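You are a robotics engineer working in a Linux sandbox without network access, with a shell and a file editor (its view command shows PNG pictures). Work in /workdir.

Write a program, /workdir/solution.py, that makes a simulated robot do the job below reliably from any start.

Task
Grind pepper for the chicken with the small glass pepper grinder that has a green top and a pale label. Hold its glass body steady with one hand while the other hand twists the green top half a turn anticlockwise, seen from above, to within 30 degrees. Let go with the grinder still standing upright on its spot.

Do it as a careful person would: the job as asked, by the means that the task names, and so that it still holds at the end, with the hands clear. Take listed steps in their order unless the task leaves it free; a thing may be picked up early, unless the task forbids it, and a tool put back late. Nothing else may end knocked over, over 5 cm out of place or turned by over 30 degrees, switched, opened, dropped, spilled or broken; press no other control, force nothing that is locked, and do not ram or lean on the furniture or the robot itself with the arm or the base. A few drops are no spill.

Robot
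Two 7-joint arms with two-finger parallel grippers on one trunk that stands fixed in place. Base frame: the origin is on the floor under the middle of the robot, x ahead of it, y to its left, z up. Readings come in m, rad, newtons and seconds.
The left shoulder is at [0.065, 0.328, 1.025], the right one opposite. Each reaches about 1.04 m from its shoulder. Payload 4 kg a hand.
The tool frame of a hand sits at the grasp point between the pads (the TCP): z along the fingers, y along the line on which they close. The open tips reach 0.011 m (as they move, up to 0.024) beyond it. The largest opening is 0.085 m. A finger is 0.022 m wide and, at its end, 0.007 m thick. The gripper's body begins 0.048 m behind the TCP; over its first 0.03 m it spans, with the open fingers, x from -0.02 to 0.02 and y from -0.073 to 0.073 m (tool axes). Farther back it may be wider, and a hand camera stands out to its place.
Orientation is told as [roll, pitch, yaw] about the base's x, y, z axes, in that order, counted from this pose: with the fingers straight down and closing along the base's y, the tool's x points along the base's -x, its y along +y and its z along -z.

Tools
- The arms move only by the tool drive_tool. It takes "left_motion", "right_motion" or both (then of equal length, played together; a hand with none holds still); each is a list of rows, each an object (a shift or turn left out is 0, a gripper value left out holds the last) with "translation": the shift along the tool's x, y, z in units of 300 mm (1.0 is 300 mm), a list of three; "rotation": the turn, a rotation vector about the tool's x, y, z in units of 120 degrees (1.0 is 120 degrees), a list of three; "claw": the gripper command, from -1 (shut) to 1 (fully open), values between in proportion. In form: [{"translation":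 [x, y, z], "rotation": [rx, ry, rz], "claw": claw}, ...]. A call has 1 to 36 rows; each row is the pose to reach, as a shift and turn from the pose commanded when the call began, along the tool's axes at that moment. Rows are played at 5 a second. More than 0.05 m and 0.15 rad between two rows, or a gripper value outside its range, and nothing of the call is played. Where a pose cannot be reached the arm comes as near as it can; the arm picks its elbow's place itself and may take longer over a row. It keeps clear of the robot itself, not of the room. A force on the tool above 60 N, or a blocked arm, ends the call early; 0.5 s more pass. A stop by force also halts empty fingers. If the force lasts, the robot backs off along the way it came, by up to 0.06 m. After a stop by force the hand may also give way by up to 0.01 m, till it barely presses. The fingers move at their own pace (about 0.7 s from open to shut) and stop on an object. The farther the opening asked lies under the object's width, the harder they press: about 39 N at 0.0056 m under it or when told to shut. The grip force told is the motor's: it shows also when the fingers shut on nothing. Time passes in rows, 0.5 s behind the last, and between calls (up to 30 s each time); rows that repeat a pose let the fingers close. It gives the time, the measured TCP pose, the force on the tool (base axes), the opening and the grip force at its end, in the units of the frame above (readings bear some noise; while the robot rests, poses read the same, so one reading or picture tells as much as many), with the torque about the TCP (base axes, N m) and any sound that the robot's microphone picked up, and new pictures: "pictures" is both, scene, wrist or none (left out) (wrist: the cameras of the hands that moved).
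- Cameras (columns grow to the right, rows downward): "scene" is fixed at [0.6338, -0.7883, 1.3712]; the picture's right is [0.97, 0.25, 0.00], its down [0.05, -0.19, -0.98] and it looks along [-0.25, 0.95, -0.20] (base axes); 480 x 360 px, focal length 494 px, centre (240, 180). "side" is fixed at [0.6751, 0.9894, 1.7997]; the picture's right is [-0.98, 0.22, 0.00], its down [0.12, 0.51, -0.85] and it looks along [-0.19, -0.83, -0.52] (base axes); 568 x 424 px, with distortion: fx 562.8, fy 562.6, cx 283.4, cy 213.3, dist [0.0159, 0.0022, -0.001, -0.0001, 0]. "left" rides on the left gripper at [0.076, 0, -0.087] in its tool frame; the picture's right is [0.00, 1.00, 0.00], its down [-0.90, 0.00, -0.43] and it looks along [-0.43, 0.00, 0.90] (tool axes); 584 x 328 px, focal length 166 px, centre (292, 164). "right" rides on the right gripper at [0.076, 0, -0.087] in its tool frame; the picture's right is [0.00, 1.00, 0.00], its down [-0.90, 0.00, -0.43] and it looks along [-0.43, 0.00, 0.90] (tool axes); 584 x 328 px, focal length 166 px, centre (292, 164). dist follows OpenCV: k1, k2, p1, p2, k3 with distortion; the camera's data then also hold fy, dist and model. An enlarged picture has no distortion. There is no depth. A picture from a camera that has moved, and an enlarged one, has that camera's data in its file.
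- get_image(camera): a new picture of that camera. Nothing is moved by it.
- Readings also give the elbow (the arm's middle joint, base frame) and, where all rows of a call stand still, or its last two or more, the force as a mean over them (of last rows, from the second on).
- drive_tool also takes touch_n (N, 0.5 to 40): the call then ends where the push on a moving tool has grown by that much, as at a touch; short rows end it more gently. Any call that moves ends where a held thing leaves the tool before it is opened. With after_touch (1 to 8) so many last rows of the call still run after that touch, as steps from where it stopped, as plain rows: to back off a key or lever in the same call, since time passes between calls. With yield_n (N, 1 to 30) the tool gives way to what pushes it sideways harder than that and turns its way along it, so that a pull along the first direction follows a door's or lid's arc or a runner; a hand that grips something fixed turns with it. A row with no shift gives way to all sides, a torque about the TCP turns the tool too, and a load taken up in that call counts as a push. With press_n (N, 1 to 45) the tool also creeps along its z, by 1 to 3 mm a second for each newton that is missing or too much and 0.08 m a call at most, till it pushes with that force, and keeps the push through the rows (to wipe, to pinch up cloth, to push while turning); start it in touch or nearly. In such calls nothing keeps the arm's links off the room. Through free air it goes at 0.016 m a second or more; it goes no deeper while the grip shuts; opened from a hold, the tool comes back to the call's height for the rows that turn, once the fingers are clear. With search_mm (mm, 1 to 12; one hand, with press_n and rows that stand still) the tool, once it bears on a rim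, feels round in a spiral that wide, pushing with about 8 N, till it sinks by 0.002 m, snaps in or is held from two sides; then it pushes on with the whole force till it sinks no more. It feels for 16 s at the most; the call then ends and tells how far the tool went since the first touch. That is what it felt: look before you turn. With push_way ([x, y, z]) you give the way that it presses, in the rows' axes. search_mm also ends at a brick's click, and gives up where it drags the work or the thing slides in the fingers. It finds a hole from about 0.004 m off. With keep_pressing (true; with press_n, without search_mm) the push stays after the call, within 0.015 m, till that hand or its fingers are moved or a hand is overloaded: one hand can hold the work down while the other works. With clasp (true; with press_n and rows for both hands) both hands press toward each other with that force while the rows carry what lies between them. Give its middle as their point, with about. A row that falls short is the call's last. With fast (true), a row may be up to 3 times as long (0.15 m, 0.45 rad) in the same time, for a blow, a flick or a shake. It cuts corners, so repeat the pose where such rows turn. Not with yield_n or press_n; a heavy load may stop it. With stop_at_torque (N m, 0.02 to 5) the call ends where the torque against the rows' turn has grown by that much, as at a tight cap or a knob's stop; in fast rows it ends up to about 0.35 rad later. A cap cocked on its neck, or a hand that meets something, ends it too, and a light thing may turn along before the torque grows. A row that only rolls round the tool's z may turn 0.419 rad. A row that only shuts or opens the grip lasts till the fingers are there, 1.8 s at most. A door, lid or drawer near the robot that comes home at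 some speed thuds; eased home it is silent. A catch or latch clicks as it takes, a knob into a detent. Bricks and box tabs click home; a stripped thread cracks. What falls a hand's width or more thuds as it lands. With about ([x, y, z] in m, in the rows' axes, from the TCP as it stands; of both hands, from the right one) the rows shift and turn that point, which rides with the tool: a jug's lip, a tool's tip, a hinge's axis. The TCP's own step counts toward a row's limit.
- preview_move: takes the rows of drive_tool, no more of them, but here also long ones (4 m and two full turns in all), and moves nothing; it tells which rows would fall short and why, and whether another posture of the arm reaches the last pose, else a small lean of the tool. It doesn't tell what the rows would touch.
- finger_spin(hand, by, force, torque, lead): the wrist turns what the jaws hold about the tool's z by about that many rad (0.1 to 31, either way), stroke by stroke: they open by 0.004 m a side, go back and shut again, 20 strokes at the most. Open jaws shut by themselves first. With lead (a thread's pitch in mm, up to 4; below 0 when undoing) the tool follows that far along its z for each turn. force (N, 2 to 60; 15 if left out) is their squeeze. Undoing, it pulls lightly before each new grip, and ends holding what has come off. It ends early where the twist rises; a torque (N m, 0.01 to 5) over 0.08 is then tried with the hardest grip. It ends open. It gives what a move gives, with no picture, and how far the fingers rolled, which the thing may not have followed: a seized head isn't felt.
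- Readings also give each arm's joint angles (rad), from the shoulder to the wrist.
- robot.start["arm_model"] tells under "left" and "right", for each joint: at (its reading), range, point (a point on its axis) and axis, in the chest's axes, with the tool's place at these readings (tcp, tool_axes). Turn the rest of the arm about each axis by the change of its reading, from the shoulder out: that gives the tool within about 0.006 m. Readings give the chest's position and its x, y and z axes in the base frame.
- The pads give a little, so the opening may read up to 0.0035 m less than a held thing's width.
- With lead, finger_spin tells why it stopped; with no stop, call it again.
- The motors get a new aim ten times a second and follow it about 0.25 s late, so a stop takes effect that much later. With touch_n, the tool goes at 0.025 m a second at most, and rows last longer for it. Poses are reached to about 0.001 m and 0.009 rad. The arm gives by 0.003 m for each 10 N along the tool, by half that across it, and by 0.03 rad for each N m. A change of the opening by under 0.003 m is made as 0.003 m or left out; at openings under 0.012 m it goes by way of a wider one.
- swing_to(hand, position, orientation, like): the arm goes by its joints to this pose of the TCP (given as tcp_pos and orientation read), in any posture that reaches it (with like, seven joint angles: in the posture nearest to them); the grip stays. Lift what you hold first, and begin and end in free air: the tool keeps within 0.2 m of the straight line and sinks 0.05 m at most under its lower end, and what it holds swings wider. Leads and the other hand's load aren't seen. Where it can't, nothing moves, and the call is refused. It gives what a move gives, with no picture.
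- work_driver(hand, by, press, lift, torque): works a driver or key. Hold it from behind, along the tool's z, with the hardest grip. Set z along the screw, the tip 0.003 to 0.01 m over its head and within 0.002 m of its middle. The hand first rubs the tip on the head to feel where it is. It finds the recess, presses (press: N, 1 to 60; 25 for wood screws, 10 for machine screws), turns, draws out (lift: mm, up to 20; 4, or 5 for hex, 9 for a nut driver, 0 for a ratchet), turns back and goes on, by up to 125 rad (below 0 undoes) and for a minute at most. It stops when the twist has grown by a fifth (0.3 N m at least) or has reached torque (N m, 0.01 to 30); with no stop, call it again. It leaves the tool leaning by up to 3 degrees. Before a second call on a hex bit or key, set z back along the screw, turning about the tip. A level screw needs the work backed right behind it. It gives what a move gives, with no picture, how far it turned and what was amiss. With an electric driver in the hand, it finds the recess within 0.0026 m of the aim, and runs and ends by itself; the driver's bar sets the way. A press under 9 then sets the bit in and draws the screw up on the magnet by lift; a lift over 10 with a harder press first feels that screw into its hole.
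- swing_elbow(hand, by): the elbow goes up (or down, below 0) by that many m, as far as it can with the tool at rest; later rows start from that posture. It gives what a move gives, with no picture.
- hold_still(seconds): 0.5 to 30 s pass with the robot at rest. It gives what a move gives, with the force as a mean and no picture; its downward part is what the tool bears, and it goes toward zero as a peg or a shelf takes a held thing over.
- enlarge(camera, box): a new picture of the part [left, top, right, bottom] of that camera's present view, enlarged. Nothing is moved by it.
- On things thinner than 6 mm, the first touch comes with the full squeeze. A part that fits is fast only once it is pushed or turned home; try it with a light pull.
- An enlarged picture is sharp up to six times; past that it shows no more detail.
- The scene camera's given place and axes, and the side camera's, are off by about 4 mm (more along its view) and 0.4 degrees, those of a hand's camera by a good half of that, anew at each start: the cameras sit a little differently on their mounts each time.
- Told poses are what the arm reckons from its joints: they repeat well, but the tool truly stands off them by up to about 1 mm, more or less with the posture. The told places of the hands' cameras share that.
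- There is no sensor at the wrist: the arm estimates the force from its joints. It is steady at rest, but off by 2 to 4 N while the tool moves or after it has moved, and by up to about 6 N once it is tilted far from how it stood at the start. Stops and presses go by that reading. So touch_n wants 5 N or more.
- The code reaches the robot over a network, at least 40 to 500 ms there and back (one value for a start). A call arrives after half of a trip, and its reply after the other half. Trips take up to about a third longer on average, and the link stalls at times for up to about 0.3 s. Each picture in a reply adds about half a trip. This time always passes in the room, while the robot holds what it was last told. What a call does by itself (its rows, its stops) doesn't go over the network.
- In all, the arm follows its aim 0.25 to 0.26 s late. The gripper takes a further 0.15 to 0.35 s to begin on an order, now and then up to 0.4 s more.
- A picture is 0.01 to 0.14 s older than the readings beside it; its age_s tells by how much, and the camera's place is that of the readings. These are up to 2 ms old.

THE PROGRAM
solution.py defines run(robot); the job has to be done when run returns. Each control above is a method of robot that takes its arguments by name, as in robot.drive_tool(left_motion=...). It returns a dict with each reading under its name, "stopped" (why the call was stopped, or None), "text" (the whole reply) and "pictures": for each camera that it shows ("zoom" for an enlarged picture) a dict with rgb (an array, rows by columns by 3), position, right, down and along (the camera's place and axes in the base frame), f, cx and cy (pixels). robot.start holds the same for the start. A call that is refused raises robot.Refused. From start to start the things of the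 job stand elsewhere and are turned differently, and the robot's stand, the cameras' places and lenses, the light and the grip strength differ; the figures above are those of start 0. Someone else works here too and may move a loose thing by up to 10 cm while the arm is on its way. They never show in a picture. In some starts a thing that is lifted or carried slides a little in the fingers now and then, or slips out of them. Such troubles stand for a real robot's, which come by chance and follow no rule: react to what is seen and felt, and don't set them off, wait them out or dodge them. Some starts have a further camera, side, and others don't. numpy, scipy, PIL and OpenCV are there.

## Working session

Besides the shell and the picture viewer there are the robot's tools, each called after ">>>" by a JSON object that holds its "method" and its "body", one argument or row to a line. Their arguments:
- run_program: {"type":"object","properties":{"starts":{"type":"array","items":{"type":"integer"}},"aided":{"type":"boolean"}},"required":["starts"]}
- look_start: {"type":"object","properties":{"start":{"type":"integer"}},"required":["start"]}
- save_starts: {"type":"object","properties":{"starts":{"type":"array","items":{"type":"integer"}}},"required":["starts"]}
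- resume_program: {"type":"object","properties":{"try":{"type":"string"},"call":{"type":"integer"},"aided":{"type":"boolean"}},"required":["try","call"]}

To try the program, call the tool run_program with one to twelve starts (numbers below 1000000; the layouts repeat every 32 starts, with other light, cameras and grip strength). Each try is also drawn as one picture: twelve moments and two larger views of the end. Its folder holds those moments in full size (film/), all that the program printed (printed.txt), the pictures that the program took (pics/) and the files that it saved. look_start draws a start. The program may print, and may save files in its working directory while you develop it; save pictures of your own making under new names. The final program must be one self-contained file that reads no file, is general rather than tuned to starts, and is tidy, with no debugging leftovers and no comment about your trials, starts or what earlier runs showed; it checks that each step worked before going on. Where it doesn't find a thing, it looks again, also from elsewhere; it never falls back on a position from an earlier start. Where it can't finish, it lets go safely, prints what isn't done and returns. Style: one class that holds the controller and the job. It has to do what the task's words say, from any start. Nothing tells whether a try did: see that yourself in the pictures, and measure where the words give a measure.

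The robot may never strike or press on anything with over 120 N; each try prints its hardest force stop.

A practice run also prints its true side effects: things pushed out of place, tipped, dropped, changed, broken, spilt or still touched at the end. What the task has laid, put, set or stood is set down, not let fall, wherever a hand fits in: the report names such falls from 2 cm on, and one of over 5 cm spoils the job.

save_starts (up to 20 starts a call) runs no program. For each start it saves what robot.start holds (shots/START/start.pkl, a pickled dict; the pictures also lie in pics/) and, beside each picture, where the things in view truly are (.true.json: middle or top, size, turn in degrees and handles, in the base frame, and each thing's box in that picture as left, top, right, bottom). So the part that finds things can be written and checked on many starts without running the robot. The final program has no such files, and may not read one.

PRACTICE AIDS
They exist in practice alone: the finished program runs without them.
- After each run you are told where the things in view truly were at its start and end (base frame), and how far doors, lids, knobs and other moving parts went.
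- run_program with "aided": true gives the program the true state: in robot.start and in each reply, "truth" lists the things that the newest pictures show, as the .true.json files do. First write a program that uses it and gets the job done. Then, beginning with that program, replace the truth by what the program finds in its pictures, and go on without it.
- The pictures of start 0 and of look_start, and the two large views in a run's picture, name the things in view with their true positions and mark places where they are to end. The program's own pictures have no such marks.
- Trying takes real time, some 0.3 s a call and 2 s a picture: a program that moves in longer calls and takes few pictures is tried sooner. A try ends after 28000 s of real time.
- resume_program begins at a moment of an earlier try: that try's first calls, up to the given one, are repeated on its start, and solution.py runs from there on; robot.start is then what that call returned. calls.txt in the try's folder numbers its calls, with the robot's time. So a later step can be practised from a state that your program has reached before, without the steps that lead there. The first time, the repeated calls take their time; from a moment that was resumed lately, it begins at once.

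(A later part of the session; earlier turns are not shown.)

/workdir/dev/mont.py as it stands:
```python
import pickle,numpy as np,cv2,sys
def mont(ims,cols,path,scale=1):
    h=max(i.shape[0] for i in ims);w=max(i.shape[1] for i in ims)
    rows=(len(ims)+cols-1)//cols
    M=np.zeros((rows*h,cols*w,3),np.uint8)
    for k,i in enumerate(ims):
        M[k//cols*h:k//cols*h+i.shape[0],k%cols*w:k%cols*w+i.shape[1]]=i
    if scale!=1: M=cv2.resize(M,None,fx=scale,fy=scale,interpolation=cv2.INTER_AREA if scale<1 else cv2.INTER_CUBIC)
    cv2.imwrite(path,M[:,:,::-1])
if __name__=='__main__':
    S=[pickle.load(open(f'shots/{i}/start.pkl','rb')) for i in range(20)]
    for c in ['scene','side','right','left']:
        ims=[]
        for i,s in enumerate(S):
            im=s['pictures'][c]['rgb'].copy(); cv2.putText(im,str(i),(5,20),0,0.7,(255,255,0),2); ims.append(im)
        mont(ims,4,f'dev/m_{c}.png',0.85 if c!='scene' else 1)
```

```bash
cd /workdir; cat > dev/geo.py <<'E'
import pickle,numpy as np,cv2
from scipy.spatial.transform import Rotation as Rot
from mont import mont
R0=np.diag([-1.,1,-1])
def proj(c,P):
    d=np.asarray(P)-c['position']; z=d@c['along']
    return np.array([c['cx']+c['f']*(d@c['right'])/z, c['cy']+c['f']*(d@c['down'])/z])
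o=pickle.load(open('runs/002_start2/geo.pkl','rb'))
ims=[]
for k,ax in(('hand1',0),('hand2',1)):
    pics,p,e=o[k];c=pics['zoom'];R=Rot.from_euler('xyz',e).as_matrix()@R0
    im=cv2.resize(c['rgb'],None,fx=2.5,fy=2.5,interpolation=cv2.INTER_CUBIC)
    im=(255*(im/255.)**0.6).astype(np.uint8)
    for a in np.arange(-0.1,0.101,0.02):
        for z in np.arange(-0.26,0.021,0.02):
            v=np.zeros(3);v[ax]=a;v[2]=z
            u=(proj(c,p+R@v)+.5)*2.5
            cv2.circle(im,tuple(int(x) for x in u),2,(255,0,0) if abs(a)<1e-6 or abs(z)<1e-6 or abs(z+.1)<1e-6 else (255,255,0),-1)
    ims.append(im[:,250:950])
c=o['g'][0]['zoom'];g=np.array(o['g'][1]['centre'])
im=cv2.resize(c['rgb'],None,fx=2.5,fy=2.5,interpolation=cv2.INTER_CUBIC);im=(255*(im/255.)**0.6).astype(np.uint8)
for z in np.arange(0.92,1.1,0.01):
    for a in (-0.03,-0.02,0,0.02,0.03):
        u=(proj(c,np.r_[g[:2],z]+a*c['right'])+.5)*2.5
        cv2.circle(im,tuple(int(x) for x in u),2,(255,0,0),-1)
    cv2.putText(im,f'{z:.2f}',(int(u[0])+30,int(u[1])+4),0,0.5,(255,0,0),1)
ims.append(im[:,300:900])
mont(ims,3,'dev/geo.png')
E
python3 dev/geo.py
python3 -c "
import pickle
for i in range(20):
    s=pickle.load(open(f'shots/{i}/start.pkl','rb'))
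    print(i,s['left_joint angles'],s['right_joint angles'],s['pictures']['left']['f'],s['pictures']['left']['rgb'].shape,s['pictures']['scene']['f'],s['pictures']['scene']['rgb'].shape,'dist' in s['pictures']['scene'], s['pictures']['left']['position'])
"
```

```text
0 [1.976, -0.66, 1.107, 1.62, 0.599, 1.812, 2.33] [1.826, -0.489, 1.22, 1.621, 0.459, 1.688, 2.552] 165.6 (328, 584, 3) 493.6 (360, 480, 3) False [0.2972 0.3352 1.2159]
1 [-1.857, -0.251, -1.456, 1.567, -0.251, 1.602, -2.742] [-1.89, -0.328, -1.384, 1.569, -0.323, 1.634, -2.646] 165.6 (328, 584, 3) 454.3 (360, 480, 3) False [0.2978 0.3365 1.2166]
2 [-1.855, -0.255, -1.456, 1.567, -0.251, 1.602, -2.745] [-1.89, -0.326, -1.386, 1.569, -0.323, 1.634, -2.648] 165.6 (328, 584, 3) 494.5 (360, 480, 3) False [0.2986 0.3355 1.2161]
3 [-1.915, -0.38, -1.335, 1.567, -0.372, 1.66, -2.581] [-1.876, -0.3, -1.41, 1.567, -0.298, 1.62, -2.683] 165.6 (328, 584, 3) 494.5 (360, 480, 3) False [0.2988 0.3348 1.2161]
4 [-1.862, -0.267, -1.442, 1.567, -0.267, 1.607, -2.726] [-1.881, -0.312, -1.398, 1.569, -0.309, 1.627, -2.665] 165.6 (328, 584, 3) 494.5 (360, 480, 3) False [0.2988 0.3359 1.216 ]
5 [-1.904, -0.365, -1.349, 1.567, -0.358, 1.649, -2.599] [-1.881, -0.312, -1.396, 1.569, -0.309, 1.627, -2.665] 165.6 (328, 584, 3) 494.5 (360, 480, 3) False [0.2979 0.3346 1.216 ]
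6 [1.923, -0.604, 1.145, 1.62, 0.553, 1.766, 2.405] [-1.881, -0.316, -1.393, 1.567, -0.312, 1.627, -2.662] 165.6 (328, 584, 3) 462.5 (360, 480, 3) False [0.297  0.3355 1.216 ]
7 [-1.915, -0.38, -1.335, 1.567, -0.372, 1.66, -2.581] [-1.876, -0.3, -1.41, 1.567, -0.298, 1.62, -2.683] 165.6 (328, 584, 3) 454.8 (360, 480, 3) False [0.2985 0.3354 1.2161]
8 [-1.904, -0.363, -1.349, 1.567, -0.356, 1.651, -2.602] [-1.908, -0.368, -1.346, 1.567, -0.361, 1.653, -2.597] 165.6 (328, 584, 3) 494.5 (360, 480, 3) False [0.2974 0.336  1.2161]
9 [-1.901, -0.356, -1.356, 1.569, -0.349, 1.646, -2.611] [-1.888, -0.326, -1.384, 1.567, -0.323, 1.634, -2.649] 165.6 (328, 584, 3) 494.5 (360, 480, 3) False [0.2974 0.336  1.2158]
10 [1.923, -0.604, 1.145, 1.62, 0.555, 1.766, 2.405] [-1.881, -0.318, -1.393, 1.567, -0.312, 1.627, -2.662] 165.6 (328, 584, 3) 484.9 (360, 480, 3) False [0.2971 0.3348 1.2158]
11 [1.958, -0.642, 1.119, 1.618, 0.586, 1.794, 2.356] [-1.906, -0.37, -1.347, 1.567, -0.36, 1.651, -2.595] 165.6 (328, 584, 3) 435.2 (360, 480, 3) False [0.2976 0.3351 1.2156]
12 [-1.122, 0.602, -1.913, 1.567, 0.572, 1.763, 2.409] [-1.906, -0.367, -1.347, 1.569, -0.36, 1.651, -2.597] 165.6 (328, 584, 3) 494.5 (360, 480, 3) False [0.2983 0.3364 1.2158]
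13 [-1.913, -0.382, -1.333, 1.569, -0.374, 1.66, -2.578] [-1.89, -0.326, -1.384, 1.569, -0.325, 1.634, -2.648] 165.6 (328, 584, 3) 494.5 (360, 480, 3) False [0.2985 0.3352 1.2159]
14 [1.923, -0.604, 1.143, 1.621, 0.557, 1.766, 2.405] [-1.881, -0.316, -1.393, 1.567, -0.312, 1.627, -2.662] 165.6 (328, 584, 3) 419.9 (360, 480, 3) False [0.297  0.3353 1.2158]
15 [1.927, -0.602, 1.143, 1.621, 0.557, 1.766, 2.4] [-1.881, -0.316, -1.395, 1.567, -0.314, 1.627, -2.662] 165.6 (328, 584, 3) 494.5 (360, 480, 3) False [0.297  0.3346 1.2159]
16 [-1.894, -0.344, -1.367, 1.566, -0.337, 1.641, -2.628] [1.41, -0.129, 1.295, 1.621, 0.124, 1.555, 3.023] 165.6 (328, 584, 3) 494.5 (360, 480, 3) False [0.2979 0.3359 1.2163]
17 [-1.881, -0.311, -1.398, 1.567, -0.309, 1.625, -2.667] [-1.88, -0.318, -1.395, 1.569, -0.311, 1.625, -2.662] 165.6 (328, 584, 3) 464.7 (360, 480, 3) False [0.2973 0.3351 1.2159]
18 [-1.122, 0.6, -1.913, 1.569, 0.572, 1.763, 2.409] [-1.906, -0.368, -1.346, 1.567, -0.36, 1.651, -2.597] 165.6 (328, 584, 3) 494.5 (360, 480, 3) False [0.297  0.3355 1.216 ]
19 [-1.292, 0.321, -1.669, 1.567, 0.319, 1.606, 2.77] [-1.883, -0.318, -1.396, 1.566, -0.314, 1.628, -2.662] 165.6 (328, 584, 3) 476.2 (360, 480, 3) False [0.2975 0.3359 1.216 ]
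```

View /workdir/dev/geo.png

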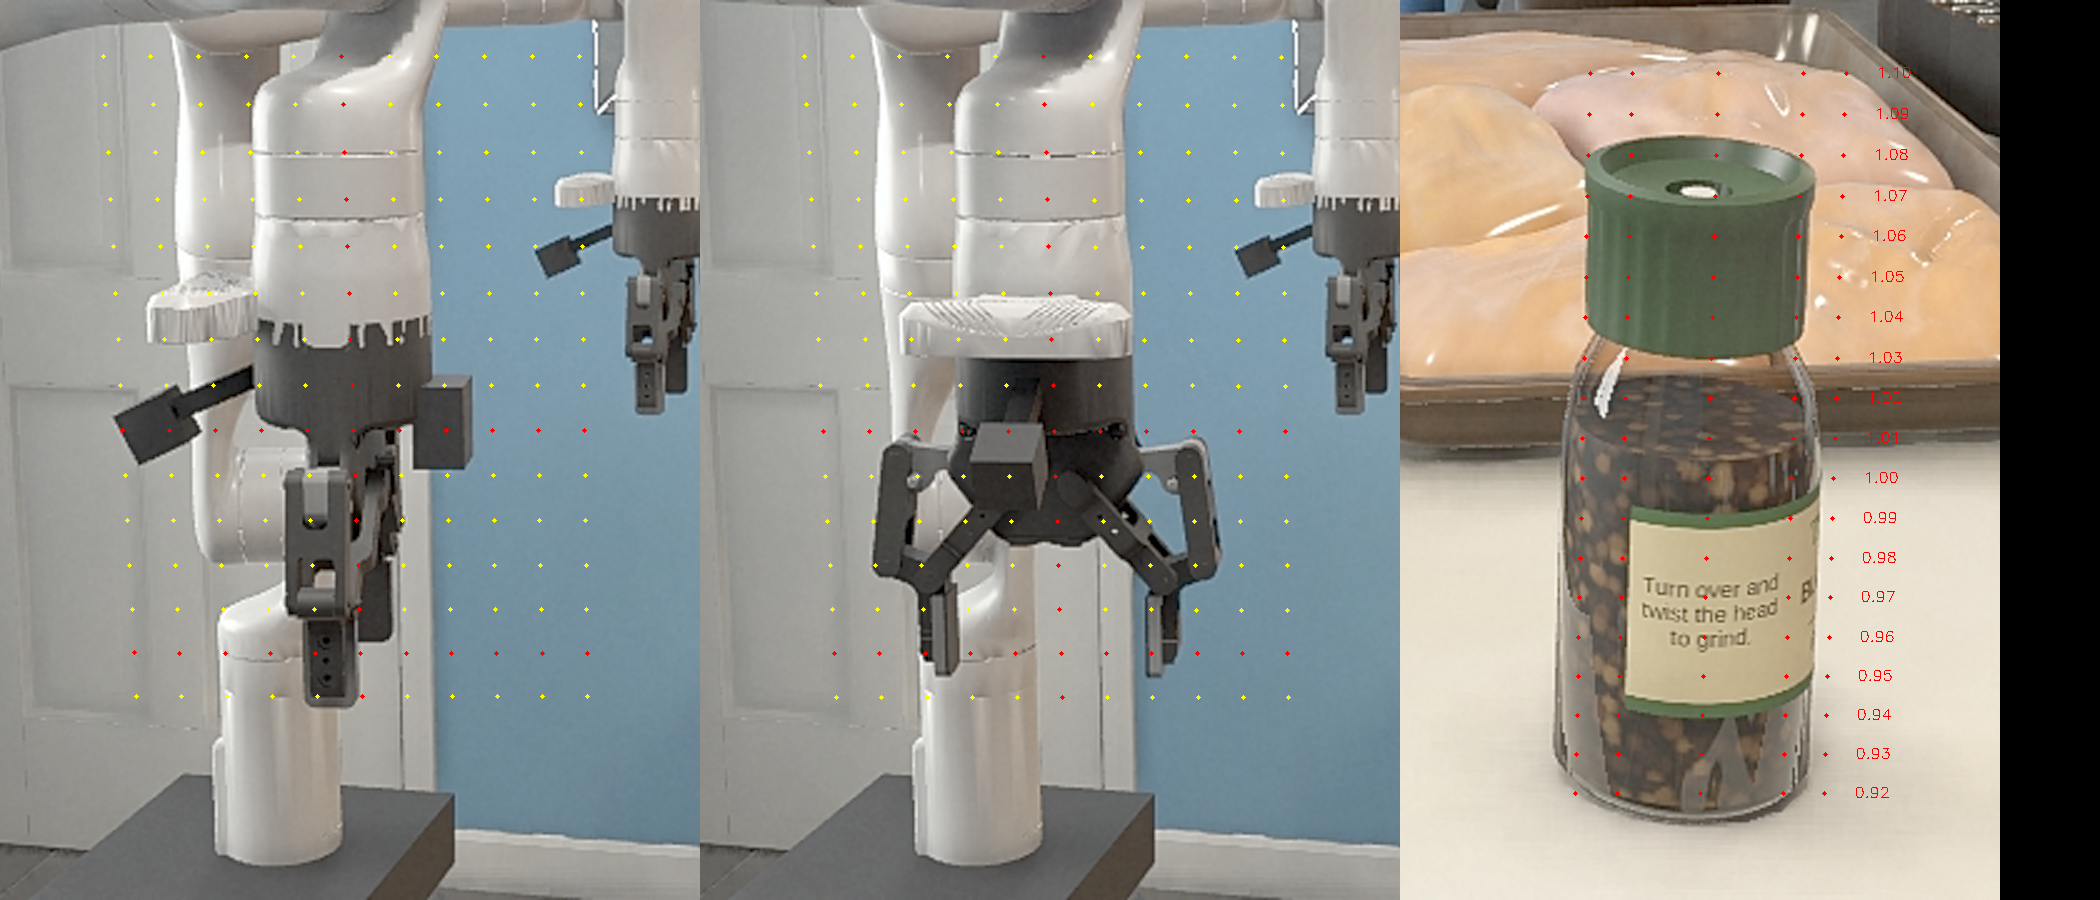

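```bash
cd /workdir; cat > dev/clear.py <<'E'
import numpy as np, itertools
from scipy.spatial import cKDTree
from scipy.spatial.transform import Rotation as Rot
def axes(az,p):
    z=np.array([np.cos(az)*np.cos(p),np.sin(az)*np.cos(p),-np.sin(p)])
    x=np.array([np.cos(az)*np.sin(p),np.sin(az)*np.sin(p),np.cos(p)])
    return np.c_[x,np.cross(z,x),z]
def box(x,y,z,s=0.004):
    g=[np.linspace(a,b,max(2,int(abs(b-a)/s)+1)) for a,b in (x,y,z)]
    return np.array(list(itertools.product(*g)))
def hand(w):
    L=0.073-(0.085-w)*0.4
    P=[box((-.011,.011),(w/2,w/2+.012),(-.025,.02)),box((-.011,.011),(-w/2-.012,-w/2),(-.025,.02)),
       box((-.02,.02),(-L,L),(-.1,-.048)),box((-.02,.02),(w/2,L),(-.048,-.022)),box((-.02,.02),(-L,-w/2),(-.048,-.022)),
       box((.03,.085),(-.047,.047),(-.165,-.138)),box((-.054,-.028),(-.018,.018),(-.127,-.083)),box((.04,.075),(-.006,.006),(-.13,-.105))]
    c=box((-.015,.015),(-.016,.016),(-.026,0))@Rot.from_euler('y',-25.5,degrees=True).as_matrix().T+[.078,0,-.087]
    b=box((-.04,.04),(-.04,.04),(-.35,-.09),0.006); b=b[np.hypot(b[:,0],b[:,1])<.041]
    return np.vstack(P+[c,b])
for hp in (4,):
  H=(hand(.061)-[0,0,.004])@axes(0,np.radians(hp)).T+[0,0,.992]
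  print('low',H[:,2].min()); T=cKDTree(H)
  for w in (.052,.068,.085):
    for tp in (10,20,30,45):
        print(hp,w,tp,[ (s,int(1000*T.query(hand(w)@axes(-np.radians(s),np.radians(tp)).T+[0,0,1.063])[0].min())) for s in (50,60,70,75,80,90,100)])
E
python3 dev/clear.py
python3 - <<'E'
import numpy as np
for g in [(0.868,-0.11),(0.779,-0.237),(0.863,-0.088),(0.706,-0.063),(0.545,-0.138),(0.546,0.011),(0.608,-0.23),(0.9,-0.2)]:
    out=[]
    for sh,z,p in (((.065,-.328),.992,4),((.065,.328),1.063,10),((.065,.328),1.063,20),((.065,.328),1.063,30)):
        az=np.arange(-120,120); a=np.radians(az); p=np.radians(p)
        w=np.c_[g[0]-.312*np.cos(p)*np.cos(a)-sh[0],g[1]-.312*np.cos(p)*np.sin(a)-sh[1],z+.312*np.sin(p)-1.025+0*a]
        ok=az[np.linalg.norm(w,axis=1)<.715]
        out.append((ok.min(),ok.max()) if len(ok) else None)
    print(g,[None if o is None else (int(o[0]),int(o[1])) for o in out])
E
```

```text
low 0.9442003545017084
4 0.052 10 [(50, 0), (60, 0), (70, 8), (75, 11), (80, 14), (90, 18), (100, 25)]
4 0.052 20 [(50, 0), (60, 1), (70, 8), (75, 11), (80, 14), (90, 18), (100, 22)]
4 0.052 30 [(50, 0), (60, 1), (70, 8), (75, 11), (80, 14), (90, 18), (100, 20)]
4 0.052 45 [(50, 1), (60, 1), (70, 8), (75, 11), (80, 14), (90, 18), (100, 19)]
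4 0.068 10 [(50, 0), (60, 0), (70, 2), (75, 4), (80, 7), (90, 12), (100, 20)]
4 0.068 20 [(50, 0), (60, 0), (70, 2), (75, 5), (80, 8), (90, 11), (100, 17)]
4 0.068 30 [(50, 0), (60, 0), (70, 2), (75, 5), (80, 7), (90, 11), (100, 15)]
4 0.068 45 [(50, 0), (60, 1), (70, 1), (75, 5), (80, 7), (90, 11), (100, 13)]
4 0.085 10 [(50, 0), (60, 0), (70, 0), (75, 0), (80, 2), (90, 6), (100, 17)]
4 0.085 20 [(50, 0), (60, 0), (70, 0), (75, 0), (80, 2), (90, 5), (100, 13)]
4 0.085 30 [(50, 0), (60, 0), (70, 0), (75, 1), (80, 1), (90, 5), (100, 9)]
4 0.085 45 [(50, 0), (60, 0), (70, 0), (75, 1), (80, 2), (90, 5), (100, 6)]
(0.868, -0.11) [(-42, 72), (-68, 11), (-64, 7), (-56, -1)]
(0.779, -0.237) [(-69, 83), (-79, 2), (-75, -2), (-67, -9)]
(0.863, -0.088) [(-40, 74), (-70, 15), (-67, 12), (-60, 5)]
(0.706, -0.063) [(-58, 103), (-101, 38), (-100, 37), (-97, 34)]
(0.545, -0.138) [(-95, 119), (-120, 40), (-120, 39), (-120, 38)]
(0.546, 0.011) [(-65, 119), (-120, 69), (-120, 69), (-120, 69)]
(0.608, -0.23) [(-98, 118), (-111, 19), (-109, 17), (-106, 14)]
(0.9, -0.2) [(-46, 64), (-53, -12), (-41, -24), None]
```

```bash
cd /workdir; cat > solution.py <<'E'
import math, pickle
import numpy as np
from scipy.optimize import least_squares
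from scipy.spatial.transform import Rotation as Rot

DOWN = np.diag([-1.0, 1.0, -1.0])
UP = np.array([0.0, 0.0, 1.0])
D = math.radians
HOLD, TWIST = "right", "left"
HOLD_PITCH, TWIST_PITCH = D(4), D(20)
REACH = 0.715

def side_axes(heading, pitch):
    flat = np.array([math.cos(heading), math.sin(heading), 0.0])
    z = flat * math.cos(pitch) - UP * math.sin(pitch)
    x = flat * math.sin(pitch) + UP * math.cos(pitch)
    return np.column_stack([x, np.cross(z, x), z])

class Job:
    def __init__(s, robot):
        s.robot = robot; s.state = dict(robot.start); s.log = []
        s.chest = np.array(robot.start["chest position"])
    def take(s, r, tag=''):
        s.state.update({k: v for k, v in r.items() if k != 'pictures'})
        print(tag, 'stop', r['stopped'], 't', r.get('clock'))
        for h in ('left', 'right'):
            print('   ', h, s.state[h+'_tcp_pos'], 'F', s.state[h+'_wrist_force'], 'T', s.state[h+'_torque'], 'w', s.state[h+'_grip_width'], s.state[h+'_gripper_force'], 'q', s.state[h+'_joint angles'], 'el', s.state[h+'_elbow'])
        extra=[l for l in r['text'].split('\n') if not l.startswith(('left_','right_','chest','clock','left joints','right joints'))]
        if extra: print('    TEXT',extra)
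        if r.get('pictures'):
            s.log.append((tag, r))
            T={t['name']:t for t in r.get('truth',[])}
            if 'grinder head' in T and 'pepper grinder' in T:
                print('    truth', T['pepper grinder']['centre'], T['pepper grinder']['yaw'], T['pepper grinder']['tilt'], T['grinder head']['centre'], T['grinder head']['now'])
                s.cap=np.array(T['grinder head']['centre'])
        return r
    def pose(s, hand):
        return np.array(s.state[hand + "_tcp_pos"]), Rot.from_euler("xyz", s.state[hand + "_orientation"]).as_matrix() @ DOWN
    def fk(s, hand, q):
        m = s.robot.start["arm_model"][hand]
        R, t, pts = np.eye(3), np.zeros(3), []
        for a, a0, p, ax in zip(q, m["at"], np.array(m["point"]), np.array(m["axis"])):
            pts.append(R @ p + t + s.chest)
            Rj = Rot.from_rotvec(ax / np.linalg.norm(ax) * (a - a0)).as_matrix()
            t = t + R @ (p - Rj @ p); R = R @ Rj
        return R @ m["tcp"] + t + s.chest, R @ np.array(m["tool_axes"]).T, pts
    def ik(s, hand, p, R):
        m = s.robot.start["arm_model"][hand]
        lo, hi = np.array(m["range"]).T
        best = None
        for q5 in (-1.0, 1.0):
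          for q6 in (-0.8, 0.8):
            q0 = np.array([0, 0.6, 0, 1.5, q5, q6, -q5])
            def res(q):
                tp, tR, _ = s.fk(hand, q)
                return np.r_[100 * (tp - p), 30 * Rot.from_matrix(tR @ R.T).as_rotvec(), 0.3*q[2], 0.03*q[4], 0.03*q[6]]
            f = least_squares(res, q0, bounds=(lo + .05, hi - .05), max_nfev=60)
            if best is None or f.cost < best.cost: best = f
        return best.x, best.cost
    def swing(s, hand, p, R):
        q, c = s.ik(hand, p, R); print('ik', hand, q.round(2), c)
        e = Rot.from_matrix(R @ DOWN).as_euler('xyz')
        s.take(s.robot.swing_to(hand=hand, position=list(map(float, p)), orientation=list(map(float, e)), like=list(map(float, q))), 'swing')
    def move(s, tag, step=0.04, turn=0.12, claw=None, settle=1, **goals):
        extra = {k: goals.pop(k) for k in list(goals) if k not in ('left', 'right')}
        n = 1; rel = {}
        for h, (p, R) in goals.items():
            p0, R0 = s.pose(h)
            rel[h] = R0.T @ (p - p0), Rot.from_matrix(R0.T @ R).as_rotvec()
            n = max(n, math.ceil(np.linalg.norm(rel[h][0]) / step), math.ceil(np.linalg.norm(rel[h][1]) / turn))
        args = {}
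        for h, (d, w) in rel.items():
            rows = [{"translation": (d * k / n / .3).tolist(), "rotation": (w * k / n / D(120)).tolist()} for k in list(range(1, n + 1)) + [n] * settle]
            if claw is not None:
                for r in rows: r['claw'] = claw
            args[h + '_motion'] = rows
        r = s.take(s.robot.drive_tool(**args, **extra), tag)
        for h, (p, R) in goals.items():
            p0, R0 = s.pose(h); print('    err', h, (1000*(p0 - p)).round(1), Rot.from_matrix(R0 @ R.T).as_rotvec().round(3))
        return r
    def grip(s, hand, width, tag='grip', **kw):
        c = max(-1, min(1, 2 * width / .085 - 1))
        return s.take(s.robot.drive_tool(**{hand + '_motion': [{'claw': c}] * 3}, **kw), tag)
    def span(s, hand, p, pitch):
        sh = np.array(s.robot.start['arm_model'][hand]['point'][1]) + s.chest
        hs = np.radians(np.arange(-120, 121))
        ok = [h for h in hs if np.linalg.norm(p - .312 * side_axes(h, pitch)[:, 2] - sh) < REACH]
        return ok[0], ok[-1]
    def run(s):
        s.take(s.robot.start, 'start')
        cap = s.cap
        hh = min(D(80), s.span(HOLD, cap - .069 * UP, HOLD_PITCH)[1])
        a, b = s.span(TWIST, cap, TWIST_PITCH)
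        a = max(a, D(-65)); b = min(b, hh - D(100))
        n = math.ceil(math.pi / (b - a) - 1e-6); b = a + math.pi / n
        print('plan', np.degrees([hh, a, b]), n)
        Rh = side_axes(hh, HOLD_PITCH); Ra = side_axes(a, TWIST_PITCH); Rb = side_axes(b, TWIST_PITCH)
        s.swing(HOLD, np.array([.48, -.33, 1.22]), side_axes(D(30), D(30)))
        s.swing(TWIST, np.array([.48, .22, 1.22]), side_axes(D(-35), D(30)))
        s.move('look', left=s.pose('left'), right=s.pose('right'), pictures='both')
        s.move('above', right=(s.cap - .13 * Rh[:, 2] + .05 * UP, Rh), left=(s.cap - .15 * Ra[:, 2] + .03*UP, Ra), pictures='both')
        s.move('standoff', right=(s.cap - .069 * UP - .09 * Rh[:, 2], Rh), left=(s.cap - .11 * Ra[:, 2], Ra), pictures='both')
        cap = s.cap
        s.move('hold in', step=.02, right=(cap - .069 * UP - .004 * Rh[:, 2], Rh), pictures='both')
        s.grip(HOLD, 0, pictures='both')
        cap = s.cap + .002 * UP
        s.grip(TWIST, .072, pictures='none')
        s.move('twist in', step=.02, left=(cap, Ra), pictures='both')
        for k in range(n):
            s.grip(TWIST, 0, pictures='wrist')
            s.move('stroke', turn=.08, left=(cap, Rb), pictures='wrist')
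            s.grip(TWIST, .068, pictures='wrist')
            if k < n - 1: s.move('back', left=(cap, Ra), pictures='none')
        s.move('twist out', step=.03, left=(cap - .12 * Rb[:, 2], Rb), pictures='none')
        s.grip(HOLD, .085, pictures='none')
        s.move('hold out', step=.03, right=(cap - .069 * UP - .12 * Rh[:, 2], Rh), pictures='both')
        pickle.dump(s.log, open('log.pkl', 'wb'))

def run(robot):
    Job(robot).run()
E
```

```text
(no output)
```

>>> {"method": "run_program", "body": {
  "starts": [0],
  "aided": true
}}

```text
start 0: the program ran to its end; ended at 71 s after 27 calls; force stops 0; side effects: none; picture: runs/003_start0/film.png
truly, at the start (base frame, m): pepper grinder middle [0.608, -0.053, 0.985], turned 173.0 degrees; grinder head middle [0.608, -0.053, 1.061], turned to -0.0 degrees (shut 0.0, open 360.0); chicken breast middle [0.546, 0.286, 0.935]; chicken breast middle [0.542, 0.417, 0.929]; baking sheet middle [0.619, 0.276, 0.932], turned -72.0 degrees; chicken breast middle [0.655, 0.355, 0.935]; chicken breast middle [0.606, 0.143, 0.938]; brown dish middle [0.614, 0.564, 0.928], turned -90.0 degrees; chicken breast middle [0.701, 0.201, 0.936]; hot water knob middle [0.779, 0.452, 1.173], turned to 0.0 degrees (shut 0.0, open 90.0); carton cap middle [0.662, 0.669, 1.088], turned -90.0 degrees
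truly, at the end (base frame, m): pepper grinder middle [0.608, -0.054, 0.985], turned 174.0 degrees; grinder head middle [0.608, -0.054, 1.061], turned to 177.6 degrees (shut 0.0, open 360.0); cutting board middle [0.706, -0.07, 0.919], turned -90.0 degrees; chicken breast middle [0.606, 0.143, 0.938]; chicken breast middle [0.701, 0.201, 0.936]; chicken breast middle [0.546, 0.286, 0.935]; baking sheet middle [0.619, 0.277, 0.932], turned -73.0 degrees; oil dish middle [0.95, -0.12, 0.929], turned -90.0 degrees; chicken breast middle [0.655, 0.355, 0.935]; basting brush middle [1.0, -0.205, 0.92], turned 6.0 degrees
truly, parts that move: grinder head turns from 0 (shut) to 360 (open) degrees: -0 at the start, -0 to 177.6 on the way, 177.6 at the end; hot water knob turns from 0 (shut) to 90 (open) degrees: 0 at the start, 0 to 0 on the way, 0 at the end; mixing drawer slides from 0 (shut) to 420 (open) mm: 0 at the start, 0 to 0 on the way, 0 at the end
.826, -1.977, 1.285, 2.128] el [0.2391, 0.133, 1.351]
    right [0.6069, -0.0585, 0.9925] F [0.2, -3.1, 1.5] T [-0.08, -0.13, 0.02] w 0.0605 38.4 q [-0.195, 0.927, -0.202, 1.681, -1.536, 1.323, 2.599] el [0.388, -0.4001, 1.2781]
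    truth [0.608, -0.054, 0.985] 174.0 0 [0.608, -0.053, 1.061] 133.2
stroke stop None t 60.9
    left [0.6076, -0.0525, 1.0635] F [1.7, 0.8, 5.6] T [0.83, 0.57, 0.13] w 0.0515 38.9 q [1.588, 0.745, 1.239, 1.988, -2.759, 0.401, 2.094] el [0.0651, 0.0401, 1.3302]
    right [0.6067, -0.0587, 0.9926] F [-0.3, -3.6, 1.3] T [-0.15, -0.11, -0.02] w 0.0605 38.6 q [-0.195, 0.929, -0.202, 1.679, -1.532, 1.326, 2.597] el [0.389, -0.401, 1.2779]
    truth [0.608, -0.054, 0.985] 174.0 0 [0.608, -0.053, 1.061] 177.5
    err left [-0.4  0.5  0.5] [-0.004 -0.001 -0.005]
grip stop None t 62.8
    left [0.6075, -0.0538, 1.0624] F [2.2, -1.6, 3.9] T [0.69, 0.64, 0.22] w 0.0679 0.1 q [1.588, 0.75, 1.239, 1.986, -2.763, 0.401, 2.093] el [0.0649, 0.0389, 1.3289]
    right [0.6067, -0.0581, 0.9927] F [0.0, -1.9, 2.1] T [-0.1, -0.24, 0.05] w 0.0605 38.2 q [-0.194, 0.925, -0.201, 1.682, -1.536, 1.319, 2.597] el [0.388, -0.4, 1.2788]
    truth [0.608, -0.053, 0.985] 174.0 1 [0.608, -0.052, 1.062] 177.6
twist out stop None t 67.4
    left [0.5019, -0.0135, 1.1041] F [2.0, -1.1, 2.6] T [0.7, 0.46, 0.1] w 0.0679 0.1 q [1.866, 1.265, 2.126, 2.215, -1.963, 1.018, 1.035] el [-0.042, -0.0601, 1.1461]
    right [0.6068, -0.0581, 0.9927] F [0.2, -1.8, 2.1] T [-0.04, -0.23, 0.05] w 0.0605 38.2 q [-0.194, 0.925, -0.201, 1.682, -1.536, 1.319, 2.599] el [0.388, -0.4, 1.2788]
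    err left [-0.1  0.9  0.1] [-0.005  0.006  0.003]
grip stop None t 69.3
    left [0.5023, -0.0135, 1.1042] F [2.0, -1.2, 2.6] T [0.71, 0.45, 0.11] w 0.0679 0.0 q [1.864, 1.265, 2.126, 2.213, -1.963, 1.018, 1.035] el [-0.042, -0.0601, 1.1461]
    right [0.6068, -0.0581, 0.9928] F [0.4, -1.7, 0.9] T [-0.14, -0.22, 0.07] w 0.0853 0.0 q [-0.194, 0.925, -0.201, 1.682, -1.536, 1.319, 2.599] el [0.388, -0.4, 1.2788]
hold out stop None t 71.0
    left [0.5022, -0.0137, 1.1042] F [1.7, -0.6, 3.1] T [0.63, 0.44, -0.04] w 0.0679 0.1 q [1.864, 1.265, 2.126, 2.213, -1.963, 1.018, 1.035] el [-0.042, -0.0601, 1.1461]
    right [0.5867, -0.1715, 1.0023] F [2.8, -0.2, 3.2] T [-0.59, -0.07, 0.41] w 0.0853 0.0 q [-0.387, 0.899, -0.14, 1.682, -1.365, 1.487, 2.566] el [0.3618, -0.4599, 1.2869]
    truth [0.608, -0.054, 0.985] 174.0 0 [0.608, -0.054, 1.061] 177.6
    err right [-0.5 -0.6 -0.1] [-0.002 -0.001  0.002]
```

```bash
cd /workdir; cat runs/003_start0/printed.txt | cut -c1-220
```

```text
start stop None t 0.0
    left [0.3733, 0.3354, 1.1289] F [0.0, 0.0, 0.0] T [0.0, 0.0, 0.0] w 0.0853 0.1 q [1.976, -0.66, 1.107, 1.62, 0.599, 1.812, 2.33] el [0.1679, 0.5599, 1.3609]
    right [0.3737, -0.3347, 1.1292] F [0.0, 0.0, 0.0] T [0.0, 0.0, 0.0] w 0.0853 0.1 q [1.826, -0.489, 1.22, 1.621, 0.459, 1.688, 2.552] el [0.1179, -0.5138, 1.399]
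    truth [0.608, -0.053, 0.985] 173.0 0 [0.608, -0.053, 1.061] -0.0
plan [ 80. -65. -20.] 4
ik right [-0.62 -0.18  0.    1.96 -1.08  1.1   1.54] 0.0016021468077465292
swing stop None t 7.0
    left [0.3733, 0.3354, 1.1289] F [0.5, 0.1, 0.1] T [-0.03, 0.14, 0.03] w 0.0853 0.0 q [1.976, -0.66, 1.107, 1.62, 0.599, 1.812, 2.33] el [0.1679, 0.5599, 1.3609]
    right [0.4807, -0.3304, 1.2198] F [0.4, -0.5, 1.9] T [-0.21, 0.14, 0.04] w 0.0853 0.0 q [-0.538, -0.185, 0.068, 1.957, -1.065, 1.086, 1.531] el [-0.009, -0.2949, 1.4391]
ik left [-0.21 -0.25  0.01  2.01 -1.03  0.84  1.34] 0.001282210325361025
swing stop None t 13.4
    left [0.4798, 0.22, 1.2196] F [0.4, 1.1, 1.6] T [0.44, 0.24, -0.04] w 0.0853 0.1 q [-0.18, -0.248, 0.033, 2.009, -1.026, 0.834, 1.339] el [-0.043, 0.317, 1.433]
    right [0.4805, -0.3302, 1.2198] F [0.5, -1.9, 2.2] T [-0.06, 0.09, 0.17] w 0.0853 0.1 q [-0.538, -0.185, 0.068, 1.958, -1.065, 1.086, 1.531] el [-0.0088, -0.2951, 1.438]
look stop None t 14.5
    left [0.4797, 0.2199, 1.2199] F [0.3, 1.0, 1.7] T [0.46, 0.23, -0.02] w 0.0853 0.0 q [-0.18, -0.25, 0.033, 2.009, -1.025, 0.834, 1.339] el [-0.043, 0.317, 1.433]
    right [0.4805, -0.3302, 1.2198] F [0.5, -1.9, 2.3] T [-0.06, 0.09, 0.16] w 0.0853 0.1 q [-0.538, -0.185, 0.068, 1.958, -1.065, 1.086, 1.531] el [-0.0088, -0.2951, 1.438]
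    truth [0.608, -0.053, 0.985] 173.0 0 [0.608, -0.053, 1.061] -0.0
    err left [-0.1 -0.1  0.3] [ 0.    -0.    -0.001]
    err right [0. 0. 0.] [0. 0. 0.]
above stop None t 17.5
    left [0.5494, 0.075, 1.142] F [-1.9, 0.3, 1.5] T [0.48, -0.05, 0.3] w 0.0853 0.2 q [-0.028, 0.264, -0.005, 1.932, -1.508, 1.033, 2.108] el [0.1691, 0.338, 1.4309]
    right [0.5857, -0.1805, 1.1213] F [0.4, -2.5, 0.2] T [-0.1, 0.01, -0.07] w 0.0853 0.0 q [-0.405, 0.682, -0.136, 1.635, -1.382, 1.557, 2.316] el [0.3009, -0.4402, 1.352]
    truth [0.608, -0.053, 0.985] 173.0 0 [0.608, -0.053, 1.061] -0.0
    err right [0.2 0.2 1.2] [ 0.006 -0.006 -0.006]
    err left [ 1.   0.3 -0.3] [-0.    -0.005  0.007]
standoff stop None t 19.4
    left [0.5633, 0.041, 1.0983] F [0.3, 1.3, 4.1] T [0.88, 0.27, 0.08] w 0.0853 0.1 q [0.03, 0.368, -0.044, 1.95, -1.63, 0.96, 2.246] el [0.2109, 0.3309, 1.4169]
    right [0.5921, -0.1403, 0.9979] F [2.0, -1.7, 3.6] T [-0.59, -0.02, 0.13] w 0.0853 0.0 q [-0.337, 0.909, -0.159, 1.695, -1.414, 1.442, 2.583] el [0.371, -0.4448, 1.2839]
    truth [0.608, -0.053, 0.985] 173.0 0 [0.608, -0.053, 1.061] -0.0
    err right [-0.3  1.1 -0.4] [ 0.005  0.002 -0.001]
    err left [-1.   0.3 -0.3] [-0.002  0.003 -0.002]
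hold in stop None t 21.6
    left [0.5634, 0.0414, 1.0984] F [0.3, 1.4, 4.1] T [0.85, 0.22, 0.09] w 0.0853 0.0 q [0.03, 0.368, -0.044, 1.95, -1.628, 0.958, 2.246] el [0.211, 0.3311, 1.4178]
    right [0.6068, -0.0576, 0.992] F [0.6, -3.6, 3.7] T [-0.56, -0.17, 0.1] w 0.0853 0.1 q [-0.192, 0.925, -0.201, 1.682, -1.536, 1.319, 2.597] el [0.3879, -0.3991, 1.2789]
    truth [0.608, -0.053, 0.985] 173.0 0 [0.608, -0.053, 1.061] -0.0
    err right [-0.5 -0.7 -0.3] [-0.004  0.     0.003]
grip stop None t 24.1
    left [0.5634, 0.0413, 1.0984] F [0.3, 1.5, 3.9] T [0.83, 0.21, 0.07] w 0.0853 0.1 q [0.03, 0.368, -0.044, 1.95, -1.628, 0.958, 2.246] el [0.2109, 0.3309, 1.417]
    right [0.6068, -0.0581, 0.9922] F [0.7, -3.6, 3.7] T [-0.47, -0.22, 0.11] w 0.0605 38.5 q [-0.192, 0.923, -0.201, 1.682, -1.536, 1.319, 2.597] el [0.3881, -0.3999, 1.2789]
    truth [0.608, -0.053, 0.985] 173.0 0 [0.608, -0.053, 1.061] 0.0
grip stop None t 26.0
    left [0.5634, 0.0413, 1.0984] F [0.3, 1.5, 4.0] T [0.85, 0.22, 0.09] w 0.0725 0.0 q [0.03, 0.368, -0.044, 1.95, -1.628, 0.958, 2.246] el [0.2109, 0.3309, 1.417]
    right [0.6068, -0.058, 0.9922] F [0.6, -3.6, 3.7] T [-0.48, -0.23, 0.09] w 0.0605 38.7 q [-0.192, 0.923, -0.201, 1.682, -1.536, 1.319, 2.597] el [0.3881, -0.3999, 1.2789]
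twist in stop None t 28.2
    left [0.6075, -0.0534, 1.0626] F [1.5, 1.3, 3.8] T [0.84, 0.36, -0.17] w 0.0725 0.1 q [0.202, 0.541, -0.101, 1.794, -1.787, 0.782, 2.306] el [0.2731, 0.2919, 1.3859]
    right [0.6068, -0.058, 0.9922] F [0.8, -3.3, 3.8] T [-0.48, -0.22, 0.11] w 0.0605 38.6 q [-0.192, 0.923, -0.201, 1.682, -1.536, 1.319, 2.597] el [0.3881, -0.3999, 1.2789]
    truth [0.608, -0.053, 0.985] 173.0 0 [0.608, -0.053, 1.061] 0.0
    err left [-0.5 -0.4 -0.4] [ 0.002  0.005 -0.002]
grip stop None t 30.6
    left [0.6083, -0.0527, 1.063] F [1.2, 1.5, 2.8] T [0.84, 0.2, 0.01] w 0.0512 38.5 q [0.202, 0.541, -0.099, 1.794, -1.789, 0.778, 2.304] el [0.2731, 0.2919, 1.3859]
    right [0.6068, -0.0583, 0.9925] F [1.3, -2.9, 3.6] T [-0.73, 0.05, 0.11] w 0.0605 38.4 q [-0.194, 0.923, -0.201, 1.682, -1.536, 1.319, 2.597] el [0.3881, -0.3999, 1.2789]
    truth [0.608, -0.053, 0.985] 173.0 0 [0.608, -0.053, 1.061] 0.0
stroke stop None t 33.6
    left [0.6077, -0.0528, 1.0639] F [0.5, 2.1, 3.7] T [0.49, 0.38, -0.07] w 0.0512 39.0 q [1.524, 0.658, 1.089, 1.983, -3.025, 0.367, 2.433] el [0.0807, 0.069, 1.3539]
    right [0.6066, -0.0584, 0.9924] F [-0.1, -3.1, 3.0] T [-0.41, -0.1, 0.13] w 0.0605 38.2 q [-0.195, 0.93, -0.202, 1.679, -1.536, 1.325, 2.601] el [0.3889, -0.4012, 1.2771]
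    truth [0.608, -0.053, 0.985] 174.0 0 [0.608, -0.053, 1.061] 44.5
    err left [-0.3  0.2  0.9] [-0.002  0.001 -0.003]
grip stop None t 35.4
    left [0.6076, -0.0538, 1.0629] F [-0.2, -0.6, 1.2] T [0.56, 0.23, 0.13] w 0.0679 0.1 q [1.524, 0.661, 1.089, 1.981, -3.026, 0.368, 2.431] el [0.0809, 0.0677, 1.3531]
    right [0.6068, -0.0582, 0.9925] F [0.5, -3.1, 2.9] T [-0.51, -0.11, 0.13] w 0.0605 38.1 q [-0.194, 0.925, -0.201, 1.682, -1.536, 1.319, 2.597] el [0.388, -0.4, 1.2789]
    truth [0.608, -0.053, 0.985] 174.0 0 [0.608, -0.053, 1.061] 44.6
back stop None t 37.8
    left [0.6081, -0.0531, 1.0626] F [-0.7, 0.1, 1.5] T [0.57, 0.03, 0.16] w 0.0679 0.1 q [0.712, 0.595, 0.653, 1.819, -1.918, 1.134, 2.185] el [0.2449, 0.179, 1.3708]
    right [0.6068, -0.0581, 0.9925] F [-0.2, -2.5, 3.2] T [-0.57, -0.07, 0.12] w 0.0605 38.8 q [-0.194, 0.925, -0.201, 1.682, -1.536, 1.319, 2.597] el [0.388, -0.4, 1.2789]
    err left [ 0.1 -0.1 -0.4] [0.004 0.001 0.001]
grip stop None t 39.9
    left [0.6084, -0.0528, 1.0628] F [-0.4, 0.6, 2.5] T [0.97, 0.16, 0.23] w 0.0515 38.6 q [0.714, 0.595, 0.654, 1.82, -1.92, 1.134, 2.185] el [0.2449, 0.179, 1.3708]
    right [0.6068, -0.0582, 0.9925] F [-0.1, -2.2, 3.2] T [-0.79, -0.06, -0.02] w 0.0605 38.4 q [-0.194, 0.925, -0.201, 1.684, -1.538, 1.319, 2.599] el [0.388, -0.4, 1.2789]
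    truth [0.608, -0.053, 0.985] 174.0 0 [0.608, -0.053, 1.061] 44.7
stroke stop None t 42.9
    left [0.6079, -0.0524, 1.0633] F [1.4, -1.5, 2.1] T [0.66, 0.46, 0.19] w 0.0515 38.6 q [1.553, 0.695, 1.157, 1.984, -2.894, 0.38, 2.272] el [0.0739, 0.0559, 1.344]
    right [0.6066, -0.0582, 0.9925] F [-1.4, -2.3, 1.8] T [-0.27, -0.21, 0.04] w 0.0605 38.4 q [-0.194, 0.929, -0.202, 1.681, -1.536, 1.325, 2.601] el [0.3893, -0.4001, 1.2781]
    truth [0.608, -0.053, 0.985] 174.0 0 [0.608, -0.053, 1.061] 88.8
    err left [-0.1  0.6  0.3] [-0.002  0.003 -0.007]
grip stop None t 44.7
    left [0.6079, -0.0526, 1.0633] F [1.3, -2.3, 1.7] T [0.65, 0.34, 0.36] w 0.0679 0.0 q [1.553, 0.696, 1.159, 1.984, -2.894, 0.379, 2.272] el [0.0739, 0.0559, 1.344]
    right [0.6068, -0.0581, 0.9926] F [-0.9, -2.0, 2.3] T [-0.3, -0.21, -0.12] w 0.0605 38.1 q [-0.194, 0.925, -0.201, 1.682, -1.536, 1.319, 2.597] el [0.3882, -0.4001, 1.2788]
    truth [0.608, -0.053, 0.985] 174.0 0 [0.608, -0.052, 1.061] 88.9
back stop None t 47.0
    left [0.6078, -0.0526, 1.0626] F [-0.1, 1.4, 0.9] T [0.45, 0.02, -0.07] w 0.0679 0.0 q [0.817, 0.641, 0.822, 1.827, -1.958, 1.223, 2.147] el [0.2401, 0.1491, 1.3588]
    right [0.6068, -0.0581, 0.9926] F [-0.4, -1.8, 2.4] T [-0.35, -0.21, -0.08] w 0.0605 38.3 q [-0.194, 0.925, -0.201, 1.682, -1.536, 1.319, 2.597] el [0.3882, -0.4001, 1.2788]
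    err left [-0.2  0.4 -0.4] [0.004 0.    0.007]
grip stop None t 48.9
    left [0.608, -0.0528, 1.0626] F [1.0, 2.7, 1.3] T [0.4, 0.17, 0.1] w 0.0512 39.4 q [0.817, 0.641, 0.824, 1.826, -1.955, 1.223, 2.147] el [0.2401, 0.1491, 1.3588]
    right [0.6066, -0.0585, 0.9925] F [-1.9, -3.0, 1.7] T [-0.12, -0.35, -0.07] w 0.0605 38.5 q [-0.195, 0.927, -0.202, 1.684, -1.538, 1.321, 2.602] el [0.3882, -0.4001, 1.2788]
    truth [0.608, -0.053, 0.985] 174.0 0 [0.608, -0.053, 1.061] 88.7
stroke stop None t 51.9
    left [0.6077, -0.0527, 1.063] F [0.5, 1.0, 5.0] T [0.92, 0.71, 0.14] w 0.0512 38.7 q [1.574, 0.726, 1.204, 1.984, -2.817, 0.387, 2.169] el [0.0679, 0.0461, 1.336]
    right [0.6066, -0.0585, 0.9925] F [-0.3, -2.7, 1.5] T [-0.18, -0.19, 0.3] w 0.0605 38.2 q [-0.195, 0.929, -0.202, 1.679, -1.534, 1.325, 2.601] el [0.389, -0.4011, 1.278]
    truth [0.608, -0.053, 0.985] 174.0 0 [0.608, -0.053, 1.061] 133.0
    err left [-0.3  0.3  0. ] [-0.001  0.002 -0.004]
grip stop None t 53.7
    left [0.608, -0.0535, 1.063] F [0.1, -1.6, 4.0] T [0.76, 0.65, 0.31] w 0.0679 0.2 q [1.576, 0.728, 1.204, 1.981, -2.819, 0.386, 2.168] el [0.0679, 0.0459, 1.3349]
    right [0.6068, -0.0582, 0.9926] F [-0.1, -2.5, 2.0] T [-0.27, -0.15, -0.06] w 0.0605 38.5 q [-0.194, 0.923, -0.201, 1.682, -1.536, 1.319, 2.597] el [0.3881, -0.4001, 1.2791]
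    truth [0.608, -0.053, 0.985] 174.0 1 [0.608, -0.053, 1.061] 133.2
back stop None t 56.0
    left [0.6073, -0.0524, 1.0632] F [1.0, 1.5, 0.2] T [0.21, 0.04, -0.09] w 0.0679 0.1 q [0.86, 0.674, 0.909, 1.829, -1.981, 1.288, 2.133] el [0.2391, 0.133, 1.351]
    right [0.6068, -0.0582, 0.9926] F [-0.1, -2.0, 1.9] T [-0.26, -0.12, -0.08] w 0.0605 38.4 q [-0.194, 0.925, -0.201, 1.682, -1.536, 1.319, 2.597] el [0.3881, -0.4001, 1.2791]
    err left [-0.7  0.6  0.2] [ 0.001 -0.007  0.001]
grip stop None t 57.9
    left [0.6083, -0.0525, 1.0631] F [1.5, 3.4, 0.3] T [0.41, 0.1, -0.28] w 0.0515 38.8 q [0.862, 0.674, 0.909, 1.826, -1.977, 1.285, 2.128] el [0.2391, 0.133, 1.351]
    right [0.6069, -0.0585, 0.9925] F [0.2, -3.1, 1.5] T [-0.08, -0.13, 0.02] w 0.0605 38.4 q [-0.195, 0.927, -0.202, 1.681, -1.536, 1.323, 2.599] el [0.388, -0.4001, 1.2781]
    truth [0.608, -0.054, 0.985] 174.0 0 [0.608, -0.053, 1.061] 133.2
stroke stop None t 60.9
    left [0.6076, -0.0525, 1.0635] F [1.7, 0.8, 5.6] T [0.83, 0.57, 0.13] w 0.0515 38.9 q [1.588, 0.745, 1.239, 1.988, -2.759, 0.401, 2.094] el [0.0651, 0.0401, 1.3302]
    right [0.6067, -0.0587, 0.9926] F [-0.3, -3.6, 1.3] T [-0.15, -0.11, -0.02] w 0.0605 38.6 q [-0.195, 0.929, -0.202, 1.679, -1.532, 1.326, 2.597] el [0.389, -0.401, 1.2779]
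    truth [0.608, -0.054, 0.985] 174.0 0 [0.608, -0.053, 1.061] 177.5
    err left [-0.4  0.5  0.5] [-0.004 -0.001 -0.005]
grip stop None t 62.8
    left [0.6075, -0.0538, 1.0624] F [2.2, -1.6, 3.9] T [0.69, 0.64, 0.22] w 0.0679 0.1 q [1.588, 0.75, 1.239, 1.986, -2.763, 0.401, 2.093] el [0.0649, 0.0389, 1.3289]
    right [0.6067, -0.0581, 0.9927] F [0.0, -1.9, 2.1] T [-0.1, -0.24, 0.05] w 0.0605 38.2 q [-0.194, 0.925, -0.201, 1.682, -1.536, 1.319, 2.597] el [0.388, -0.4, 1.2788]
    truth [0.608, -0.053, 0.985] 174.0 1 [0.608, -0.052, 1.062] 177.6
twist out stop None t 67.4
    left [0.5019, -0.0135, 1.1041] F [2.0, -1.1, 2.6] T [0.7, 0.46, 0.1] w 0.0679 0.1 q [1.866, 1.265, 2.126, 2.215, -1.963, 1.018, 1.035] el [-0.042, -0.0601, 1.1461]
    right [0.6068, -0.0581, 0.9927] F [0.2, -1.8, 2.1] T [-0.04, -0.23, 0.05] w 0.0605 38.2 q [-0.194, 0.925, -0.201, 1.682, -1.536, 1.319, 2.599] el [0.388, -0.4, 1.2788]
    err left [-0.1  0.9  0.1] [-0.005  0.006  0.003]
grip stop None t 69.3
    left [0.5023, -0.0135, 1.1042] F [2.0, -1.2, 2.6] T [0.71, 0.45, 0.11] w 0.0679 0.0 q [1.864, 1.265, 2.126, 2.213, -1.963, 1.018, 1.035] el [-0.042, -0.0601, 1.1461]
    right [0.6068, -0.0581, 0.9928] F [0.4, -1.7, 0.9] T [-0.14, -0.22, 0.07] w 0.0853 0.0 q [-0.194, 0.925, -0.201, 1.682, -1.536, 1.319, 2.599] el [0.388, -0.4, 1.2788]
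hold out stop None t 71.0
    left [0.5022, -0.0137, 1.1042] F [1.7, -0.6, 3.1] T [0.63, 0.44, -0.04] w 0.0679 0.1 q [1.864, 1.265, 2.126, 2.213, -1.963, 1.018, 1.035] el [-0.042, -0.0601, 1.1461]
    right [0.5867, -0.1715, 1.0023] F [2.8, -0.2, 3.2] T [-0.59, -0.07, 0.41] w 0.0853 0.0 q [-0.387, 0.899, -0.14, 1.682, -1.365, 1.487, 2.566] el [0.3618, -0.4599, 1.2869]
    truth [0.608, -0.054, 0.985] 174.0 0 [0.608, -0.054, 1.061] 177.6
    err right [-0.5 -0.6 -0.1] [-0.002 -0.001  0.002]
```

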